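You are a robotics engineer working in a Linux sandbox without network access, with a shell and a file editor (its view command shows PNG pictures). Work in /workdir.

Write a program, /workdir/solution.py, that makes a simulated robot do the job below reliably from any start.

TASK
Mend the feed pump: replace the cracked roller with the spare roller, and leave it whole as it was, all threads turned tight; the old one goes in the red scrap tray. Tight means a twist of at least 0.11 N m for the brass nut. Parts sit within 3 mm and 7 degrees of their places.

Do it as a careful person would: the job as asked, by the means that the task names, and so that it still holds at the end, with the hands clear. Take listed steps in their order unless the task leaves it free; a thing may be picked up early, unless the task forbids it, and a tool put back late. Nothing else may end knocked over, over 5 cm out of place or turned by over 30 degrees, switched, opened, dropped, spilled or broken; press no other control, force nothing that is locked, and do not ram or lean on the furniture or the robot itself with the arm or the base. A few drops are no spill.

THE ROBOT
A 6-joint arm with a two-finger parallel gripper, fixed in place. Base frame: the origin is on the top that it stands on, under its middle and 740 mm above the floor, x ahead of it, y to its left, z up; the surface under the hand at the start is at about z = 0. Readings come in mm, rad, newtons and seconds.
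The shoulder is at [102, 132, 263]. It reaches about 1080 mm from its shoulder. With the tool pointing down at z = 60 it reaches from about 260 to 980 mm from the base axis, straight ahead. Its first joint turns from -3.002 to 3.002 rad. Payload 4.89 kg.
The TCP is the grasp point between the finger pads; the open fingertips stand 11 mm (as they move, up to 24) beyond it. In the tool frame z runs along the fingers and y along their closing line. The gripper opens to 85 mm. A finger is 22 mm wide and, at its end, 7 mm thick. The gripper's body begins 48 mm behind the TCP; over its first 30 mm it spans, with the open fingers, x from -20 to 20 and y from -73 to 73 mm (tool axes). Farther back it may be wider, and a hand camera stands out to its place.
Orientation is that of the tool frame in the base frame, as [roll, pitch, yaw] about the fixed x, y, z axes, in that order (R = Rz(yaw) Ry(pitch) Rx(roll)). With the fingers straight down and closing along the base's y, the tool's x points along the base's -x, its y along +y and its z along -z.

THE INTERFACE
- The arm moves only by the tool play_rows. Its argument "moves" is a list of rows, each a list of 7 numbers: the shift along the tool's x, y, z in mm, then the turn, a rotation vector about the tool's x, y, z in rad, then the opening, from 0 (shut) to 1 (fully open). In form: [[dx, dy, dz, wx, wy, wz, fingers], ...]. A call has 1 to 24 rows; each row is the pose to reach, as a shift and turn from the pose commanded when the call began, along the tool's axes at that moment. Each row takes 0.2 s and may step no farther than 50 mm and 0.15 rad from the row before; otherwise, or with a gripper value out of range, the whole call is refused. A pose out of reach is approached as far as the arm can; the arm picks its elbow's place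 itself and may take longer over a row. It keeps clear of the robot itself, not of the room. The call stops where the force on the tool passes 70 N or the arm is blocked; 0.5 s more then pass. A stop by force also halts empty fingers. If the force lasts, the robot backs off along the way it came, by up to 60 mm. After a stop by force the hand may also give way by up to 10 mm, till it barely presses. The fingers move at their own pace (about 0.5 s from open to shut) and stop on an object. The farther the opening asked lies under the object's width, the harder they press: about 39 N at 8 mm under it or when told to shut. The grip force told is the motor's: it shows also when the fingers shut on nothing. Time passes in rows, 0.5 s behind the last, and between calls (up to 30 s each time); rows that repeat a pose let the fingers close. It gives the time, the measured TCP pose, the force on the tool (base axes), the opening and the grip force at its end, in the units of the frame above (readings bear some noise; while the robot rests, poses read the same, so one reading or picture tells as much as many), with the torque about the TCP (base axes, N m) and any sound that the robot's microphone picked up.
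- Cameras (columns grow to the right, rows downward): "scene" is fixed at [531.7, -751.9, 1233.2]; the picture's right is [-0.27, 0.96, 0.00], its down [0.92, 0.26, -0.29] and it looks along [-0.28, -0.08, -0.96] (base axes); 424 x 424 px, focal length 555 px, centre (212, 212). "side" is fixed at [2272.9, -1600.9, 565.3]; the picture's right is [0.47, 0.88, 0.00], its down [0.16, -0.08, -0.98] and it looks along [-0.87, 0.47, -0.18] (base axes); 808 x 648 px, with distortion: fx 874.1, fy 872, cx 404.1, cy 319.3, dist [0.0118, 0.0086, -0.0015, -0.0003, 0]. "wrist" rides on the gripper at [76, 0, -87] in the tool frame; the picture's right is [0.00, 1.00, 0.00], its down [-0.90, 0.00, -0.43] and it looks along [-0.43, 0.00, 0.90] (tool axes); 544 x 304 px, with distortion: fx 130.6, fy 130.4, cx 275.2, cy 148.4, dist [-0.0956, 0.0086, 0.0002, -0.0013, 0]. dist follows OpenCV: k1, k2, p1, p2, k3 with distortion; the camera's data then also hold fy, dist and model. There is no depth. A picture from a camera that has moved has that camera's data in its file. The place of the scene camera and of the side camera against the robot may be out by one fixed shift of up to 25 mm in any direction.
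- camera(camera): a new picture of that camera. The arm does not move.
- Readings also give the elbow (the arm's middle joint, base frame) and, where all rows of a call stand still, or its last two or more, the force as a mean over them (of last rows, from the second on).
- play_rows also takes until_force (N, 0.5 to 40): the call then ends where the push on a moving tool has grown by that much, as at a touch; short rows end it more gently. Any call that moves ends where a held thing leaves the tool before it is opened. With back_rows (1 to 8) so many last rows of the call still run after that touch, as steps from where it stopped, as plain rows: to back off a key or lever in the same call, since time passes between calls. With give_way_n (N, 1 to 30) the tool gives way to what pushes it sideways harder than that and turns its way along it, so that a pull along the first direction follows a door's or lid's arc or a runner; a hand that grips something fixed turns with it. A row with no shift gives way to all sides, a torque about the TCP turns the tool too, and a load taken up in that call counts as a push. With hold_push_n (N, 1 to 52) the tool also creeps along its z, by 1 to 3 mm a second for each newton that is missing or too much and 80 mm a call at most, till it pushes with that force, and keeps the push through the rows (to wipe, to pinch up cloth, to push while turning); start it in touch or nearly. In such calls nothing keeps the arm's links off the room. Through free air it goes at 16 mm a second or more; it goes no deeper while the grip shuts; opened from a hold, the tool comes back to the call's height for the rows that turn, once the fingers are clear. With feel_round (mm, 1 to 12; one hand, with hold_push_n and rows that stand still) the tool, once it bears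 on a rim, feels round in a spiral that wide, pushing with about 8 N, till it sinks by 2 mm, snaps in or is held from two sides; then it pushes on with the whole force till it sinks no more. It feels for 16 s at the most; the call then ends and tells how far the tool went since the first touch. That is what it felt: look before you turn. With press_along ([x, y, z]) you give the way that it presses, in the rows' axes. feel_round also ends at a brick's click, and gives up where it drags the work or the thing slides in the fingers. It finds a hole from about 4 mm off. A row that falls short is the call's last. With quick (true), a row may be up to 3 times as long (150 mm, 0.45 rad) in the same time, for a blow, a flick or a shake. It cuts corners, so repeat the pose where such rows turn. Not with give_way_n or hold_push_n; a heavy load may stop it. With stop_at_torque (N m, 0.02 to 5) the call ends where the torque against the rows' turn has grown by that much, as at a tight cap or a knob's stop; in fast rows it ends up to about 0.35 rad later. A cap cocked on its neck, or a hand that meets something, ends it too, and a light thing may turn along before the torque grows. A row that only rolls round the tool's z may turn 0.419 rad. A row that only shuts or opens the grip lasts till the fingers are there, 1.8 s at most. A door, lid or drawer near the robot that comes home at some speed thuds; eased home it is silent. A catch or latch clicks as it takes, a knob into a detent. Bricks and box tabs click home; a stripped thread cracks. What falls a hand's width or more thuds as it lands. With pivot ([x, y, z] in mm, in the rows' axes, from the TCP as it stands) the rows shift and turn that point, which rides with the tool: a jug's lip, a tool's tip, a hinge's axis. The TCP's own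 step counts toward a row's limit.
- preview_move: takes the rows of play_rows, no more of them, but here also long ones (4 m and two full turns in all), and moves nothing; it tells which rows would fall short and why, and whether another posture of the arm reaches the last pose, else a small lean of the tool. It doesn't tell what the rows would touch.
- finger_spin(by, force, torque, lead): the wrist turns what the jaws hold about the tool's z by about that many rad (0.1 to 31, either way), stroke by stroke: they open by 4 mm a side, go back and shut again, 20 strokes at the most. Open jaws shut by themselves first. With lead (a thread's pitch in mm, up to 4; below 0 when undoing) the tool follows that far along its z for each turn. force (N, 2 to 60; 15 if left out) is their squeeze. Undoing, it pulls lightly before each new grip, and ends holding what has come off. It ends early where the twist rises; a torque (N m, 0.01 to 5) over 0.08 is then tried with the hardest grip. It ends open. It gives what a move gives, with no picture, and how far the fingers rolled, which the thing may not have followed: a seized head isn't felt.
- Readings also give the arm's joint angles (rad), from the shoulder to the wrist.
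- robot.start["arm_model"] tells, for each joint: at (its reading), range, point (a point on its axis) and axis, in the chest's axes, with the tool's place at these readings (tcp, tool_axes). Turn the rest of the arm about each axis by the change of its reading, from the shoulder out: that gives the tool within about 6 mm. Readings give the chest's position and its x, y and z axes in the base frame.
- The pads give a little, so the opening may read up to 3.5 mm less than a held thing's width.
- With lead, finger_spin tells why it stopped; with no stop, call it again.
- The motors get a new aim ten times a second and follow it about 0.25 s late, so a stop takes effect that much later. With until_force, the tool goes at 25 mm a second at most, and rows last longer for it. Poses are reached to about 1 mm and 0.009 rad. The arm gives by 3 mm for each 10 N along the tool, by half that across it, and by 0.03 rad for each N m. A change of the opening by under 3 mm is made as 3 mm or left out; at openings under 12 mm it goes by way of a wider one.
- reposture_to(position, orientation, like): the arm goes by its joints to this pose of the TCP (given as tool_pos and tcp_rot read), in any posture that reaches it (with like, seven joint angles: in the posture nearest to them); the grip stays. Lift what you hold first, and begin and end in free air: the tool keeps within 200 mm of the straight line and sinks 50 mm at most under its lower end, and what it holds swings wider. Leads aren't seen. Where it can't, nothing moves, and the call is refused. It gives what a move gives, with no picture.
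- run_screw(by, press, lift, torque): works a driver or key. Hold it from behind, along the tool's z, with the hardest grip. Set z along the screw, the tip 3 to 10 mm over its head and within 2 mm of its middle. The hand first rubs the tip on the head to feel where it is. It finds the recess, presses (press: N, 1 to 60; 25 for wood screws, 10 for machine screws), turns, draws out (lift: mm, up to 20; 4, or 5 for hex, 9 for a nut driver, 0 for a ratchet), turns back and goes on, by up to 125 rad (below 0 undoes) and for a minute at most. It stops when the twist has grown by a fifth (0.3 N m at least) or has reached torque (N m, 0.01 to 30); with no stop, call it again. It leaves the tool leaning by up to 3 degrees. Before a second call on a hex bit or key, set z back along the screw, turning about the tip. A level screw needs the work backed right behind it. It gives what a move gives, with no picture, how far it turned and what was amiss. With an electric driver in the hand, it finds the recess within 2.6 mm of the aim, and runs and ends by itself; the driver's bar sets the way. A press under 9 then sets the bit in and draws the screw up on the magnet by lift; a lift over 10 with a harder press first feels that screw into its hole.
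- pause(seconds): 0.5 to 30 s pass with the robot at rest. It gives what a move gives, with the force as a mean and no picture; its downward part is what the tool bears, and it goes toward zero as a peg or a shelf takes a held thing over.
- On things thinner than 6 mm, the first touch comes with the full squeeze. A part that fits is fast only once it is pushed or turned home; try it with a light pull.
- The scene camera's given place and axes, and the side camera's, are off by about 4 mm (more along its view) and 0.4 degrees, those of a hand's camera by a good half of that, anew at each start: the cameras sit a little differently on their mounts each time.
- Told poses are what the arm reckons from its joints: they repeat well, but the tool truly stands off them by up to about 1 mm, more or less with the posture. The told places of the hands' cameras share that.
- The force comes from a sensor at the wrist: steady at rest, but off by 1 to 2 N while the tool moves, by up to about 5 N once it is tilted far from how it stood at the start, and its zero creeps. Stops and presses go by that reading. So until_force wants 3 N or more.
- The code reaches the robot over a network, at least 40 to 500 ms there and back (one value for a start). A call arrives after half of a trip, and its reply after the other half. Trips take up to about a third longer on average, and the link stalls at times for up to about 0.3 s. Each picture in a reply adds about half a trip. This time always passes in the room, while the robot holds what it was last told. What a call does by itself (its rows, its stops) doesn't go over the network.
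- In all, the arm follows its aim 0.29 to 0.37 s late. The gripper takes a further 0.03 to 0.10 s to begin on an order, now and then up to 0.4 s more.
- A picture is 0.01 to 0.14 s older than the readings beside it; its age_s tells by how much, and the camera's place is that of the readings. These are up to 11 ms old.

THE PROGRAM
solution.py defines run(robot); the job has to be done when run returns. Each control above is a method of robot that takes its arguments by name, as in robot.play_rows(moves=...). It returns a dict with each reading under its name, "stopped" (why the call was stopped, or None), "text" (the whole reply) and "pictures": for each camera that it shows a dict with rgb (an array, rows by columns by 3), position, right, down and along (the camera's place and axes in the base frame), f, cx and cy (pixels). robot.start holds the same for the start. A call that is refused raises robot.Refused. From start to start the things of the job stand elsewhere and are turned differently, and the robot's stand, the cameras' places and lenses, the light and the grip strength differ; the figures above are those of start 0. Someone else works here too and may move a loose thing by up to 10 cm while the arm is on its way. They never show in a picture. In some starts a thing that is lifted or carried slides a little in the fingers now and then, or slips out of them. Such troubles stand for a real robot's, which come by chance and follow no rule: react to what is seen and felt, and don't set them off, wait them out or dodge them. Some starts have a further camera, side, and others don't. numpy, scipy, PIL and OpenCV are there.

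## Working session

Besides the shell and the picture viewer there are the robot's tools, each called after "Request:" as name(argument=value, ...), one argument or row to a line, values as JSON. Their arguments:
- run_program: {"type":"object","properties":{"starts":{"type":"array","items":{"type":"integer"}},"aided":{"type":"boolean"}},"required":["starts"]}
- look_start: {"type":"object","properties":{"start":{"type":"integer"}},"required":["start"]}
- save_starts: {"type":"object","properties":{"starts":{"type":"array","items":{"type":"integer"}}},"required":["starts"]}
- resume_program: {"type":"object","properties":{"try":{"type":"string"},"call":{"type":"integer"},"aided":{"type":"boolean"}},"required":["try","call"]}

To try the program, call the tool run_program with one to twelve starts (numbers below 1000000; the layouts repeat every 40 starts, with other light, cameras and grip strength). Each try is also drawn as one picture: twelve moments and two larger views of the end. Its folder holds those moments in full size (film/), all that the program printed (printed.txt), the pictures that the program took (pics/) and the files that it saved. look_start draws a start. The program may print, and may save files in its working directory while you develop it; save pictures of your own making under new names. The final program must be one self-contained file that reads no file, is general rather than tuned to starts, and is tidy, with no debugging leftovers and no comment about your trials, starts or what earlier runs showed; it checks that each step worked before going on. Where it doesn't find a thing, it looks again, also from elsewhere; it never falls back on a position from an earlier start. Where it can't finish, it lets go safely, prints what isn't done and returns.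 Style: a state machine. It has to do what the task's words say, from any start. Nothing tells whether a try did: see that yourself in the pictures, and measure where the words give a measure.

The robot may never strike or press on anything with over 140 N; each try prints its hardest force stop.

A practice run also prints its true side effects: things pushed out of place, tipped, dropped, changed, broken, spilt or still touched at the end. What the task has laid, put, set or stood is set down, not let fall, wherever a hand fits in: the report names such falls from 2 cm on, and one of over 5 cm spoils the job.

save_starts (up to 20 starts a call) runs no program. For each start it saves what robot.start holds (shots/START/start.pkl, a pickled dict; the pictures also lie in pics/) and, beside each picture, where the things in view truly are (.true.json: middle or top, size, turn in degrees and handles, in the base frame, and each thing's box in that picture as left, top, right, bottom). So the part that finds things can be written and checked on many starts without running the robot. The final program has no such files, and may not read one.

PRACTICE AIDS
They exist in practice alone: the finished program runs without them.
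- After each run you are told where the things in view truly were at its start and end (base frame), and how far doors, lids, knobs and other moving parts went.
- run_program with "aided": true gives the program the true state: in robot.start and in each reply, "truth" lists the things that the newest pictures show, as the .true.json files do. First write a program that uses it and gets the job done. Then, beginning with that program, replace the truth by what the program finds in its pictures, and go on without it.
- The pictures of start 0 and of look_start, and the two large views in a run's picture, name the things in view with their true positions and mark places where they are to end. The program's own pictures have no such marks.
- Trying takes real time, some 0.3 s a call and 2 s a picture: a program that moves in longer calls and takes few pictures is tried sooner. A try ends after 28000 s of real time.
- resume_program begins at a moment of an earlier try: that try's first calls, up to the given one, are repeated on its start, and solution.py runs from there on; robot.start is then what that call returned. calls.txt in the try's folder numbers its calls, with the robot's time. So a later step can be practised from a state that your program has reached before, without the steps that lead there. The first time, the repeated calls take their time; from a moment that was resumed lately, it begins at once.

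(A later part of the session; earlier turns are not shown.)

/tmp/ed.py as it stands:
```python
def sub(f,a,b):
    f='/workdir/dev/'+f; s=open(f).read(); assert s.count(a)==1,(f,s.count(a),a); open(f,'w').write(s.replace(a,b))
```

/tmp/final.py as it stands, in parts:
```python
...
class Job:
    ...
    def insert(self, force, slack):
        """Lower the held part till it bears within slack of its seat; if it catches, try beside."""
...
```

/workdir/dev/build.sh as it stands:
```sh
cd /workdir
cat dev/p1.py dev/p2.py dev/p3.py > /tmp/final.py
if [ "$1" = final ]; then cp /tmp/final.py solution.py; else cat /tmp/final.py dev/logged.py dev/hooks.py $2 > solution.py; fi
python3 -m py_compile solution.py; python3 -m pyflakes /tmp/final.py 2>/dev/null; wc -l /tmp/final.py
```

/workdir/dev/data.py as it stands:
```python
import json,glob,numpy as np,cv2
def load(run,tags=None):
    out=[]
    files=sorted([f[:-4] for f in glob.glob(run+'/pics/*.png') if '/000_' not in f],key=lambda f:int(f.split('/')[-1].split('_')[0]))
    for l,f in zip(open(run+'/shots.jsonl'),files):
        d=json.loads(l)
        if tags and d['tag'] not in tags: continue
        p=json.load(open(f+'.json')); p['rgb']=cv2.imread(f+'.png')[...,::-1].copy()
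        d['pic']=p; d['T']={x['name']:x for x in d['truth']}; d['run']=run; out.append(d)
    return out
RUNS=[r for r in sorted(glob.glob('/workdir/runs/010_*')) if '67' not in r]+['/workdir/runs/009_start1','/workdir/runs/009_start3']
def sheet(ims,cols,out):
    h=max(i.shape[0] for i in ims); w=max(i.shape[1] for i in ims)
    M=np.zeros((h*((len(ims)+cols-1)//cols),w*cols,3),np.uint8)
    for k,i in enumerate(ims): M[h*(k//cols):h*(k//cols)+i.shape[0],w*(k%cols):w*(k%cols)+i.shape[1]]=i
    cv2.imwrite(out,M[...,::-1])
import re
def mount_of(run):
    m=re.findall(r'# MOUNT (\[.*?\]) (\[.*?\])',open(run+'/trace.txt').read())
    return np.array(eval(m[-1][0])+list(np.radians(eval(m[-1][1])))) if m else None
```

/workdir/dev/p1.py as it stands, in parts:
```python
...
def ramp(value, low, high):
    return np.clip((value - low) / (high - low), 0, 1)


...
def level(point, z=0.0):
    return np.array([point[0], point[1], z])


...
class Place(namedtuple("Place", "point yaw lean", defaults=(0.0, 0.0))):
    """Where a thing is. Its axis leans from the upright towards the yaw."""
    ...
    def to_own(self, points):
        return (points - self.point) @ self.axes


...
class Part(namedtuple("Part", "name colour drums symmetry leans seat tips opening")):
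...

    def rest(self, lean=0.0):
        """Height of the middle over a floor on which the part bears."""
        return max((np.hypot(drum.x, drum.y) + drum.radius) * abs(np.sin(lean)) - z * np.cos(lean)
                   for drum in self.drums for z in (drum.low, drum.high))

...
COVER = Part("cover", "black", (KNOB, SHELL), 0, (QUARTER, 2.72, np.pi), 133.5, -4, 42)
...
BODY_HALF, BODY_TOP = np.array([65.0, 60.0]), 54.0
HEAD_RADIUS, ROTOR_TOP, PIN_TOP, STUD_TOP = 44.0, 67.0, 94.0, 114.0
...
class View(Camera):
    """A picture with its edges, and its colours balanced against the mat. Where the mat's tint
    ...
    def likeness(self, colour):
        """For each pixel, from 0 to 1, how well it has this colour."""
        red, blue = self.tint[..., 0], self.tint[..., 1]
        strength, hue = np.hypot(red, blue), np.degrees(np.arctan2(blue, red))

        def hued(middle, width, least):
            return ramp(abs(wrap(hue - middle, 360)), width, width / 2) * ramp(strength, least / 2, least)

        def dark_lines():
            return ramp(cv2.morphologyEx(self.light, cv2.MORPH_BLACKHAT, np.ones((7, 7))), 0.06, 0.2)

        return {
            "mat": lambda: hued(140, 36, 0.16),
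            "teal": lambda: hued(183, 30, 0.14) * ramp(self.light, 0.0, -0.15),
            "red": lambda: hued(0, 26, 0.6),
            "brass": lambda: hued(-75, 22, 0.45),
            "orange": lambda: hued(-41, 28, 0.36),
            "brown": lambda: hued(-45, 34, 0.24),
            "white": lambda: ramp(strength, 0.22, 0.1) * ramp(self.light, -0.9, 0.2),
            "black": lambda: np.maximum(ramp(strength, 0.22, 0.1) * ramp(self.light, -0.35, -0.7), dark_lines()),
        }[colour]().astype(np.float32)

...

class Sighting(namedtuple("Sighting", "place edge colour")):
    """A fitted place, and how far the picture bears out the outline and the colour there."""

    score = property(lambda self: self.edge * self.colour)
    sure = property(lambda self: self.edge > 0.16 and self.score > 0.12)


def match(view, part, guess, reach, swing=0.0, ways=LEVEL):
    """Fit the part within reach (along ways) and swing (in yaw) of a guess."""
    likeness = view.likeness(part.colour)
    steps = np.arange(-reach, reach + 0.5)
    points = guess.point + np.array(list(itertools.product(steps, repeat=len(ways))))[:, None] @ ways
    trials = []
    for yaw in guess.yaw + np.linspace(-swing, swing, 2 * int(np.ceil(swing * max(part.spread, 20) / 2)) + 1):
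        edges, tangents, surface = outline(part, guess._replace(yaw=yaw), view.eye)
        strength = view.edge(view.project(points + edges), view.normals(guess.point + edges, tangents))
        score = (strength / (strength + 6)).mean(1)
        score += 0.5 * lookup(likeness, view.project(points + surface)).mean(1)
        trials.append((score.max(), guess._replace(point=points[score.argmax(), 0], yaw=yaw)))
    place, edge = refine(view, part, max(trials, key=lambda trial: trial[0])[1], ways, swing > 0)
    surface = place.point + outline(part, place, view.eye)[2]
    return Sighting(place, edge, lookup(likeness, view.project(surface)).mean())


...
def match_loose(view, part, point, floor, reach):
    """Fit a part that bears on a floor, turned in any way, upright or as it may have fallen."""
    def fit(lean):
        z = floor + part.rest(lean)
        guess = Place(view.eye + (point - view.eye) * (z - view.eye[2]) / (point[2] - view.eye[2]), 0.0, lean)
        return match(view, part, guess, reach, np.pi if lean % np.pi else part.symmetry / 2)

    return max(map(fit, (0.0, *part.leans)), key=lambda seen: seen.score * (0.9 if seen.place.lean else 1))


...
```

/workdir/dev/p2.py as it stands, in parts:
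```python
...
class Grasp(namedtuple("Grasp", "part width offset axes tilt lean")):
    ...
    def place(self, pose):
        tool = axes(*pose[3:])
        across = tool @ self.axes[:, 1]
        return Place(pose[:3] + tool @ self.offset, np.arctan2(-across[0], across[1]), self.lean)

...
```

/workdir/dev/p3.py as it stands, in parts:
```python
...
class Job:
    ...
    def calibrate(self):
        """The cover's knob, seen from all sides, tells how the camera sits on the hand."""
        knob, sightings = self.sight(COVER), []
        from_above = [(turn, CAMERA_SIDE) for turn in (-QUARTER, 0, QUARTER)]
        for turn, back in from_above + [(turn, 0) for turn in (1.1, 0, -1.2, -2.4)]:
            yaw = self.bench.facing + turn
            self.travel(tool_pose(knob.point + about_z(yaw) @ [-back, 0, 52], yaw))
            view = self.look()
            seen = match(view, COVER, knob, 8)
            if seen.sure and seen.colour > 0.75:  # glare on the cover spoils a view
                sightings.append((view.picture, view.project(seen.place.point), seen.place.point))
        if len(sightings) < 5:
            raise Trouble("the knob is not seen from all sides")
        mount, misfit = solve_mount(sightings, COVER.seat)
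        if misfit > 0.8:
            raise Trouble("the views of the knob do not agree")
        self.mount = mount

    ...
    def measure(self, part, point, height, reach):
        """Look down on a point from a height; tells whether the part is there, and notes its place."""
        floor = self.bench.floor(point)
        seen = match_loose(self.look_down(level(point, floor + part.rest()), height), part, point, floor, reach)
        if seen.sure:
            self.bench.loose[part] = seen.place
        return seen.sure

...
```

View /tmp/a.png

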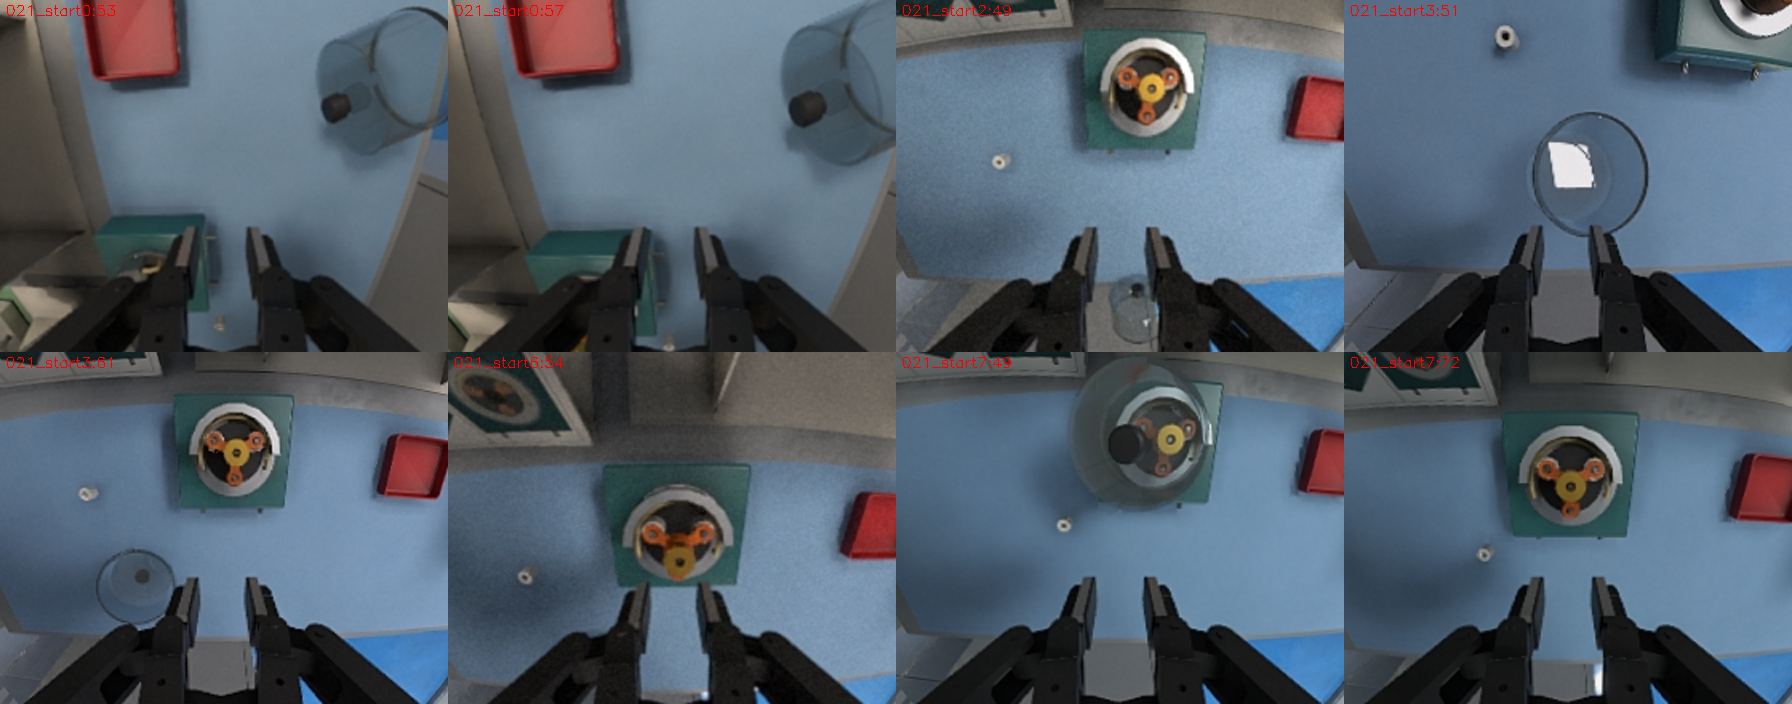

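```bash
cd /workdir && cat > /tmp/st.py <<'E'
import glob,re,collections,numpy as np
D=collections.defaultdict(list)
for r in sorted(glob.glob('/workdir/runs/01[3-9]_*')):
    try: L=open(r+'/trace.txt').read().split('\n')
    except: continue
    for l in L:
        m=re.match(r'\s+# M (\S+) cover e([\d.]+) c([\d.]+)',l)
        if m: D[m.group(1)].append((float(m.group(2)),float(m.group(3)),r[-12:]))
for k,v in D.items():
    a=np.array([x[:2] for x in v]); print(k,len(v),'e',np.percentile(a[:,0],[0,2,10,50]).round(2),'c',np.percentile(a[:,1],[0,2,5,10,50]).round(2), sorted(v,key=lambda x:x[1])[:4] if k in('sight','in_seat','take') else '')
E
python3 /tmp/st.py; python3 - <<'E'
import pickle
o=pickle.load(open('/tmp/cov.pkl','rb')); print(len(o), o[0].keys())
E
cat dev/xcover.py | head -30
```

```text
sight 132 e [0.19 0.22 0.3  0.5 ] c [0.4  0.79 1.   1.   1.  ] [(0.24, 0.4, '/013_start28'), (0.22, 0.43, '/013_start28'), (0.25, 0.46, '/013_start28'), (0.32, 1.0, '/013_start14')]
calibrate 413 e [0.17 0.22 0.26 0.36] c [0.89 0.97 0.99 1.   1.  ] 
take 116 e [0.15 0.17 0.27 0.38] c [0.   0.   0.12 0.98 1.  ] [(0.15, 0.0, '/013_start28'), (0.19, 0.0, '/013_start28'), (0.18, 0.0, '/013_start28'), (0.23, 0.0, 's/017_start5')]
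locateU 90 e [0.22 0.26 0.32 0.55] c [0.58 0.59 0.62 1.   1.  ] 
in_seat 43 e [0.16 0.16 0.17 0.53] c [0.35 0.39 0.41 0.42 1.  ] [(0.16, 0.35, '015_start103'), (0.18, 0.4, '/013_start28'), (0.17, 0.41, '/013_start28'), (0.18, 0.42, '/013_start28')]
searchU 45 e [0.08 0.08 0.1  0.15] c [0. 0. 0. 0. 0.] 
692 dict_keys(['id', 'pic', 'm', 'tint', 'c', 'tilt', 'tag', 'tool', 'F', 'width', 'rot'])

# experiment: let the cover go during its crossing
_rng = np.random.default_rng()
def _exp(self):
    arm, bench, R = self.arm, self.bench, self.robot
    for trial in range(5):
        if COVER in bench.fitted:
            self.take(COVER, self.sight(COVER)); self.lift_out()
        else:
            self.fetch(COVER)
        top = raised(self.over_seat(), 10); self.travel(top)
        out = top + np.append(about_z(bench.frame.yaw) @ [-160, 0, 0], [0, 0])
        inbound = _rng.random() < 0.4
        a, b = (out, top) if inbound else (top, out)
        arm.move(a)
        d = _rng.uniform(15, 118); s = 160 - d if inbound else d
        k = max(1, int(round(s / 40))); way = (b - a) / 160
        poses = [a + way * min(160, s / k * i) for i in range(1, k + 3)]
        origin, tool = arm.aim
        rows = [[*map(float, (p[:3] - origin) @ tool), 0, 0, 0, 0.0 if i < k - 1 else (arm.width + 4) / 85] for i, p in enumerate(poses)]
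        arm.reading = R.play_rows(moves=rows); arm.adopt_reading(); arm.opening = 42; self.grasp = None
        R.pause(seconds=3); arm.grip(42)
        arm.move(at_height(arm.pose, 300)); R.tag = 'after'
        self.look_round()
        t = R.truth['pump cover']; c = bench.frame.to_own(np.array(t['centre'], float))
        print('DROP', 'in' if inbound else 'out', round(d), '->', c.round().tolist(), 'tilt', t.get('tilt'), 'yaw', round(np.degrees(wrap(np.radians(t['yaw']) - bench.frame.yaw))), t)
        R.note('STATEFILE', R.last['time_s'])
        if t.get('tilt', 0) < 3 and c[2] > 0:
            if np.hypot(*c[:2]) < 5: bench.fitted.add(COVER)
            continue
```

```bash
cd /workdir && nproc && cat > /tmp/fc.py <<'E'
import sys,pickle,time,re; sys.path.insert(0,'/workdir/dev')
from data import *
exec(open('/workdir/dev/p1.py').read())
rng=np.random.default_rng(0)
for s in sys.argv[1:]:
    run=f'/workdir/runs/021_start{s}'; m=mount_of(run); shots=load(run)
    T={x['name']:x for x in json.load(open(f'/workdir/shots/{s}/pics/000_scene.true.json'))['things']}
    F=Place(level(T['pump cover']['centre']),np.radians(T['pump cover']['yaw']))
    st=json.load(open(sorted(glob.glob(run+'/state_*.json'))[0])); tint=np.array(st['tint']); cnt=0; c2=0
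    L=open(run+'/trace.txt').read()
    for d in shots:
        if d['cam']!='wrist' or d['n']<44: continue
        seg=L.split(f"\n{d['n']} PIC")[1].split('\n')[1]
        v=View(d['pic'],m,tint); eye=F.to_own(v.eye)
        if 'in_seat' in seg and c2<2:
            c2+=1; r=match(v,COVER,Place(level(F.point,COVER.seat)),6); print(s,d['n'],'in_seat',f'{r.edge:.2f}/{r.colour:.2f}',seg[:40])
        if 'measure0.0' in seg and (abs(eye[:2])<70).all() and cnt<3:
            cnt+=1; res=[]
            for l in (0.0,*COVER.leans):
                g=Place(level(v.eye,ROTOR_TOP+COVER.rest(l)),0.,l)
                r=match(v,COVER,g,12,np.pi if l%np.pi else 0); res.append(f"{r.edge:.2f}/{r.colour:.2f}")
            print(s,d['n'],eye.round(),res,seg[5:40],flush=True)
E
(python3 /tmp/fc.py 2 3 > /tmp/o1 &  python3 /tmp/fc.py 6 7 > /tmp/o2; wait); cat /tmp/o1 /tmp/o2
```

```text
2
2 45 in_seat 0.29/0.63    # M in_seat cover e0.25 c0.41 d[0.9, 
3 47 in_seat 0.34/0.56    # M in_seat cover e0.24 c0.36 d[5.6, 
6 46 in_seat 0.24/0.61    # M in_seat cover e0.22 c0.40 d[-4.1,
7 45 in_seat 0.18/0.54    # M in_seat cover e0.21 c0.41 d[6.4, 
7 64 in_seat 0.31/0.56    # M in_seat cover e0.26 c0.33 d[-6.5,
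```

```bash
cd /workdir && python3 - <<'E'
exec(open('/tmp/ed.py').read())
sub('p1.py','''        def dark_lines():
            return ramp(cv2.morphologyEx(self.light, cv2.MORPH_BLACKHAT, np.ones((7, 7))), 0.06, 0.2)

''','''        def black():
            return ramp(strength, 0.22, 0.1) * ramp(self.light, -0.35, -0.7)

        def thin_dark():
            return ramp(cv2.morphologyEx(self.light, cv2.MORPH_BLACKHAT, np.ones((7, 7))), 0.06, 0.2)

''')
sub('p1.py','''            "black": lambda: np.maximum(ramp(strength, 0.22, 0.1) * ramp(self.light, -0.35, -0.7), dark_lines()),
''','''            "black": black,
            "black with lines": lambda: np.maximum(black(), thin_dark()),
''')
sub('p1.py','''    def rest(self, lean=0.0):''','''    def colour_seen(self, lean):
        """Of the fallen cover, the thin rim shows as well as the knob."""
        return "black with lines" if lean and self.drums[-1].clear else self.colour

    def rest(self, lean=0.0):''')
sub('p1.py','''    likeness = view.likeness(part.colour)
    steps''','''    likeness = view.likeness(part.colour_seen(guess.lean))
    steps''')
E
grep -n "# M" runs/021_start2/trace.txt | sed -n 10,16p; sed -i "s/'measure0.0' in seg/'0.0 cover' in seg/" /tmp/fc.py; (python3 /tmp/fc.py 2 3 > /tmp/o1 &  python3 /tmp/fc.py 6 7 > /tmp/o2; wait); cat /tmp/o1 /tmp/o2
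```

```text
40:   # M calibrate cover e0.42 c0.99 d[0.7, -3.9, 0.0] err [1.2, -1.2, 0.0]
41:   # MOUNT [-0.3, 1.5, 2.49] [-0.03, 0.1, -0.22] 0.05
45:   # M sight cover e0.61 c1.00 d[-0.3, -2.5, 0.0] err [0.3, 0.3, 0.0]
50:   # M take cover e0.46 c1.00 d[0.1, 0.4, 0.0] err [0.3, 0.7, 0.0]
69:   # M in_seat cover e0.25 c0.41 d[0.9, 6.9, 0.0] err [-7.8, 347.2, 47.0] T89
75:   # M search0.0 cover e0.25 c0.84 d[2.3, 2.0, 0.0] err [-29.8, 325.6, 59.0] T89
76:   # M search1.6 cover e0.11 c0.88 d[1.9, 4.4, 0.0] err [-64.9, 335.3, 66.0] T89
2 45 in_seat 0.28/0.32    # M in_seat cover e0.25 c0.41 d[0.9, 
2 49 [-26. -15. 310.] ['0.25/0.85', '0.24/0.60', '0.18/0.53', '0.19/0.50'] M search0.0 cover e0.25 c0.84 d[2.3
2 60 [-24. -14. 275.] ['0.23/0.81', '0.21/0.62', '0.18/0.52', '0.19/0.43'] M locate0.0 cover e0.21 c0.83 d[0.8
2 71 [-23. -17. 275.] ['0.26/0.75', '0.25/0.62', '0.23/0.48', '0.19/0.43'] M locate0.0 cover e0.28 c0.71 d[-0.
3 47 in_seat 0.29/0.34    # M in_seat cover e0.24 c0.36 d[5.6, 
3 61 [-10.  -6. 314.] ['0.35/0.74', '0.33/0.72', '0.15/0.58', '0.29/0.20'] M search0.0 cover e0.31 c0.74 d[6.6
3 72 [-16. -13. 279.] ['0.21/0.83', '0.24/0.72', '0.17/0.61', '0.16/0.48'] M locate0.0 cover e0.22 c0.83 d[1.8
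3 83 [-17. -14. 279.] ['0.28/0.81', '0.21/0.68', '0.15/0.59', '0.17/0.55'] M locate0.0 cover e0.29 c0.83 d[1.4
6 46 in_seat 0.22/0.33    # M in_seat cover e0.22 c0.40 d[-4.1,
6 52 [-31.  64. 245.] ['0.13/0.87', '0.12/0.68', '0.10/0.48', '0.07/0.42'] M search0.0 cover e0.07 c0.89 d[-8.
6 54 [ -5.  64. 245.] ['0.10/0.94', '0.12/0.71', '0.12/0.49', '0.08/0.48'] M search0.0 cover e0.11 c0.94 d[-7.
6 64 [ -2.  62. 299.] ['0.08/0.97', '0.13/0.77', '0.10/0.58', '0.12/0.59'] M search0.0 cover e0.07 c0.95 d[-10
7 45 in_seat 0.18/0.39    # M in_seat cover e0.21 c0.41 d[6.4, 
7 49 [-40. -16. 300.] ['0.46/1.00', '0.15/0.77', '0.16/0.65', '0.12/0.55'] M search0.0 cover e0.33 c1.00 d[3.3
7 64 in_seat 0.31/0.36    # M in_seat cover e0.26 c0.33 d[-6.5,
7 68 [ -1.  22. 312.] ['0.23/0.76', '0.20/0.76', '0.16/0.58', '0.20/0.49'] M search0.0 cover e0.19 c0.71 d[1.9
7 72 [ -2.  18. 277.] ['0.27/0.60', '0.23/0.64', '0.21/0.63', '0.12/0.53'] M locate0.0 cover e0.27 c0.60 d[-0.
```

```bash
cd /workdir && cat > /tmp/st.py <<'E'
import glob,re,collections,numpy as np,sys
D=collections.defaultdict(list)
for r in sorted(glob.glob('/workdir/runs/'+sys.argv[1]+'_*')):
    try: L=open(r+'/trace.txt').read().split('\n')
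    except: continue
    for l in L:
        m=re.match(r'\s+# M (\S+) (\S+) e([\d.]+) c([\d.]+).*err (\[.*?\])',l)
        if m and m.group(1) in ('sight','in_seat','take','check_grasp'):
            e=eval(m.group(5)); D[m.group(2),m.group(1),np.hypot(e[0],e[1])<3].append((float(m.group(3)),float(m.group(4)),r[-12:]))
for k,v in sorted(D.items()):
    a=np.array([x[:2] for x in v]); q=[0,5,50] if k[2] else [50,95,100]
    print(k,len(v),'e',np.percentile(a[:,0],q).round(2),'c',np.percentile(a[:,1],q).round(2),'s',np.percentile(a[:,1]*a[:,0],q).round(2))
E
python3 /tmp/st.py '0[12][05789]'; (python3 /tmp/ce.py 0 > /tmp/o1 &  python3 /tmp/ce.py 1 > /tmp/o2; wait); cat /tmp/o1 /tmp/o2 | grep -v " t0 " | sed 's/0\././g'
```

```text
('brass_nut', 'in_seat', np.False_) 18 e [0.28 0.34 0.34] c [0.   0.   0.01] s [0. 0. 0.]
('brass_nut', 'in_seat', np.True_) 13 e [0.44 0.46 0.59] c [1. 1. 1.] s [0.44 0.46 0.59]
('brass_nut', 'sight', np.True_) 35 e [0.42 0.5  0.59] c [1. 1. 1.] s [0.42 0.5  0.59]
('brass_nut', 'take', np.False_) 2 e [0.39 0.4  0.4 ] c [1. 1. 1.] s [0.39 0.4  0.4 ]
('brass_nut', 'take', np.True_) 36 e [0.36 0.36 0.44] c [1. 1. 1.] s [0.36 0.36 0.44]
('cover', 'in_seat', np.False_) 2 e [0.16 0.17 0.17] c [0.38 0.42 0.42] s [0.06 0.07 0.07]
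('cover', 'in_seat', np.True_) 13 e [0.4  0.41 0.56] c [1. 1. 1.] s [0.4  0.41 0.56]
('cover', 'sight', np.False_) 5 e [0.44 0.51 0.51] c [1. 1. 1.] s [0.44 0.51 0.51]
('cover', 'sight', np.True_) 69 e [0.19 0.26 0.51] c [1. 1. 1.] s [0.19 0.26 0.51]
('cover', 'take', np.False_) 7 e [0.26 0.32 0.33] c [0.16 1.   1.  ] s [0.03 0.32 0.33]
('cover', 'take', np.True_) 58 e [0.23 0.29 0.4 ] c [0.98 0.99 1.  ] s [0.23 0.29 0.39]
('cracked_roller', 'in_seat', np.False_) 10 e [0.12 0.14 0.14] c [0.   0.01 0.01] s [0. 0. 0.]
('cracked_roller', 'in_seat', np.True_) 2 e [0.38 0.38 0.4 ] c [1. 1. 1.] s [0.38 0.38 0.4 ]
('cracked_roller', 'take', np.False_) 7 e [0.18 0.44 0.46] c [1. 1. 1.] s [0.18 0.42 0.45]
('cracked_roller', 'take', np.True_) 42 e [0.2  0.23 0.31] c [0.78 0.9  0.98] s [0.2  0.23 0.3 ]
('retainer', 'check_grasp', np.True_) 11 e [0.22 0.24 0.28] c [0.74 0.78 0.89] s [0.16 0.19 0.24]
('retainer', 'in_seat', np.False_) 11 e [0.23 0.29 0.29] c [0.22 0.25 0.25] s [0.05 0.06 0.06]
('retainer', 'in_seat', np.True_) 19 e [0.18 0.21 0.3 ] c [0.2  0.24 1.  ] s [0.04 0.04 0.3 ]
('retainer', 'sight', np.True_) 40 e [0.26 0.29 0.33] c [1. 1. 1.] s [0.26 0.29 0.33]
('retainer', 'take', np.False_) 27 e [0.21 0.23 0.23] c [0.89 0.98 0.98] s [0.19 0.21 0.23]
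('retainer', 'take', np.True_) 40 e [0.25 0.26 0.31] c [0.7  0.75 0.98] s [0.18 0.22 0.29]
('rotor', 'sight', np.False_) 1 e [0.61 0.61 0.61] c [1. 1. 1.] s [0.61 0.61 0.61]
('rotor', 'sight', np.True_) 111 e [0.47 0.5  0.54] c [0.97 0.98 0.99] s [0.47 0.49 0.53]
('spare_roller', 'in_seat', np.False_) 13 e [0.08 0.61 0.65] c [0.42 0.97 0.98] s [0.03 0.59 0.64]
('spare_roller', 'in_seat', np.True_) 11 e [0.51 0.54 0.6 ] c [0.95 0.96 0.99] s [0.48 0.52 0.6 ]
('spare_roller', 'take', np.False_) 6 e [0.43 0.5  0.5 ] c [0.73 0.8  0.81] s [0.32 0.39 0.4 ]
('spare_roller', 'take', np.True_) 23 e [0.25 0.35 0.51] c [0.63 0.66 0.86] s [0.16 0.28 0.42]
017_0:49     t156   2 z302  .24/.00=.00  .18/.22=.04 *.33/.45=.15 d1  .13/.07=.01 1s
017_10:48    t19    4 z303 *.07/.94=.06 d8  .12/.58=.07  .13/.65=.09  .11/.41=.04 1s
017_101:177  t90   38 z302  .32/.35=.11 *.44/.69=.30 d1  .24/.29=.07  .16/.34=.05 1s
017_11:49    t21    6 z301 *.52/.96=.50 d12  .11/.75=.08  .15/.65=.10  .12/.54=.07 1s
017_12:50    t90   59 z303  .37/.81=.30 *.39/.69=.27 d1  .25/.56=.14  .22/.44=.10 1s
017_2:111    t180  61 z300  .21/.66=.14  .14/.53=.08  .24/.31=.07 *.35/.85=.29 d2 2s
017_3:72     t15    3 z303 *.40/1.00=.40 d12  .11/.81=.09  .14/.63=.09  .17/.43=.07 1s
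017_6:94     t15    1 z304 *.22/1.00=.22 d9  .12/.83=.10  .12/.65=.08  .18/.43=.08 1s
017_7:74     t180   4 z300  .14/.81=.12  .15/.80=.12  .17/.41=.07 *.41/.98=.40 d1 1s
017_9:48     t180  38 z308  .19/.80=.15  .17/.63=.11  .15/.35=.05 *.32/.82=.26 d1 1s
021_0:53     t90  130 z245  .13/.96=.12 *.49/.92=.45 d3  .18/.44=.08  .19/.35=.07 1s
021_10:52    t156  45 z246  .09/.89=.08  .15/.69=.10 *.44/.93=.40 d1  .23/.36=.08 1s
021_11:50    t156  75 z246  .13/.90=.12  .11/.63=.07 *.35/.84=.30 d2  .18/.35=.06 2s
021_3:126    t156  95 z213  .15/.90=.13  .17/.74=.13 *.33/.97=.32 d0  .13/.47=.06 2s
021_9:123    t90   32 z247  .16/.86=.14 *.36/.92=.33 d0  .22/.52=.11  .19/.44=.08 1s
017_0:51     t156  58 z301  .12/.28=.03  .15/.56=.08 *.33/.72=.24 d1  .14/.28=.04 1s
017_101:181  t90   70 z301  .23/.62=.14 *.62/.76=.47 d1  .19/.38=.07  .26/.35=.09 2s
017_12:48    t90    3 z303  .27/.54=.15 *.32/.75=.24 d0  .23/.46=.11  .18/.38=.07 1s
017_2:109    t180   3 z300  .22/.76=.16  .16/.63=.10  .23/.35=.08 *.37/.97=.36 d2 2s
017_7:76     t180  60 z299  .11/.80=.09  .15/.67=.10  .19/.37=.07 *.35/.90=.32 d1 1s
017_9:52     t180  72 z309  .16/.83=.13  .16/.62=.10  .21/.35=.07 *.33/.79=.26 d1 1s
021_0:57     t90  130 z210  .24/.82=.19 *.42/.75=.32 d4  .11/.40=.04  .12/.40=.05 1s
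021_10:56    t156  44 z211  .08/.87=.07  .12/.71=.09 *.37/.98=.36 d1  .18/.37=.06 1s
021_11:52    t156 103 z246  .22/.83=.18  .20/.60=.12 *.32/.71=.22 d3  .12/.35=.04 2s
021_7:45     t20   26 z300 *.37/.92=.34 d11  .13/.86=.11  .17/.63=.11  .17/.49=.08 1s
021_9:121    t90    5 z248  .08/.55=.05 *.35/.61=.22 d1  .17/.38=.06  .10/.34=.03 1s
```

```bash
cd /workdir && python3 - <<'E'
exec(open('/tmp/ed.py').read())
sub('p1.py','''class Sighting(namedtuple("Sighting", "place edge colour")):
    """A fitted place, and how far the picture bears out the outline and the colour there."""

    score = property(lambda self: self.edge * self.colour)
    sure = property(lambda self: self.edge > 0.16 and self.score > 0.12)
''','''class Sighting(namedtuple("Sighting", "part place edge colour")):
    """A fitted place, and how far the picture bears out the outline and the colour there."""

    score = property(lambda self: self.edge * self.colour)

    @property
    def sure(self):
        """The rotor is dark as well, so the knob of a standing cover has to be black all over."""
        knob = self.part is COVER and not self.place.lean
        return self.edge > 0.16 and self.score > 0.12 and (self.colour > 0.87 or not knob)
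''')
sub('p1.py','''    return Sighting(place, edge,''','''    return Sighting(part, place, edge,''')
sub('p1.py','''    return max(map(fit, (0.0, *part.leans)), key=lambda seen: seen.score * (0.9 if seen.place.lean else 1))
''','''    leans = (0.0,) if part is COVER and floor >= BODY_TOP else (0.0, *part.leans)
    return max(map(fit, leans), key=lambda seen: (seen.sure, seen.score * (0.9 if seen.place.lean else 1)))
''')
sub('p3.py','''            if seen.sure and seen.colour > 0.75:  # glare on the cover spoils a view
''','''            if seen.sure:
''')
E
grep -n "Sighting(" dev/*.py; sh dev/build.sh dev dev/dropcover.py
```

```text
dev/p1.py:280:class Sighting(namedtuple("Sighting", "part place edge colour")):
dev/p1.py:306:    return Sighting(part, place, edge, lookup(likeness, view.project(surface)).mean())
dev/sim.py:71:    if part.name=='rotor': return Sighting(guess,.5,1)
dev/sim.py:76:    return Sighting(t,.5,1) if apart(t.point,guess.point)<reach+2 else Sighting(guess,0,0)
dev/vision.py:192:    return Sighting(place, edge, view.lookup(likeness, view.project(place.point + surface)).mean())
1356 /tmp/final.py
```

```bash
cd /workdir && sed -i 's/Sighting(guess,.5,1)/Sighting(part,guess,.5,1)/; s/Sighting(t,.5,1)/Sighting(part,t,.5,1)/; s/Sighting(guess,0,0)/Sighting(part,guess,0,0)/' dev/sim.py && grep -n "Sighting" dev/sim.py; timeout 550 python3 dev/sim.py 'range(40)' 0 '[0]' 2>&1 | tail -12 | cut -c1-200
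```

```text
71:    if part.name=='rotor': return Sighting(part,guess,.5,1)
76:    return Sighting(part,t,.5,1) if apart(t.point,guess.point)<reach+2 else Sighting(part,guess,0,0)
```

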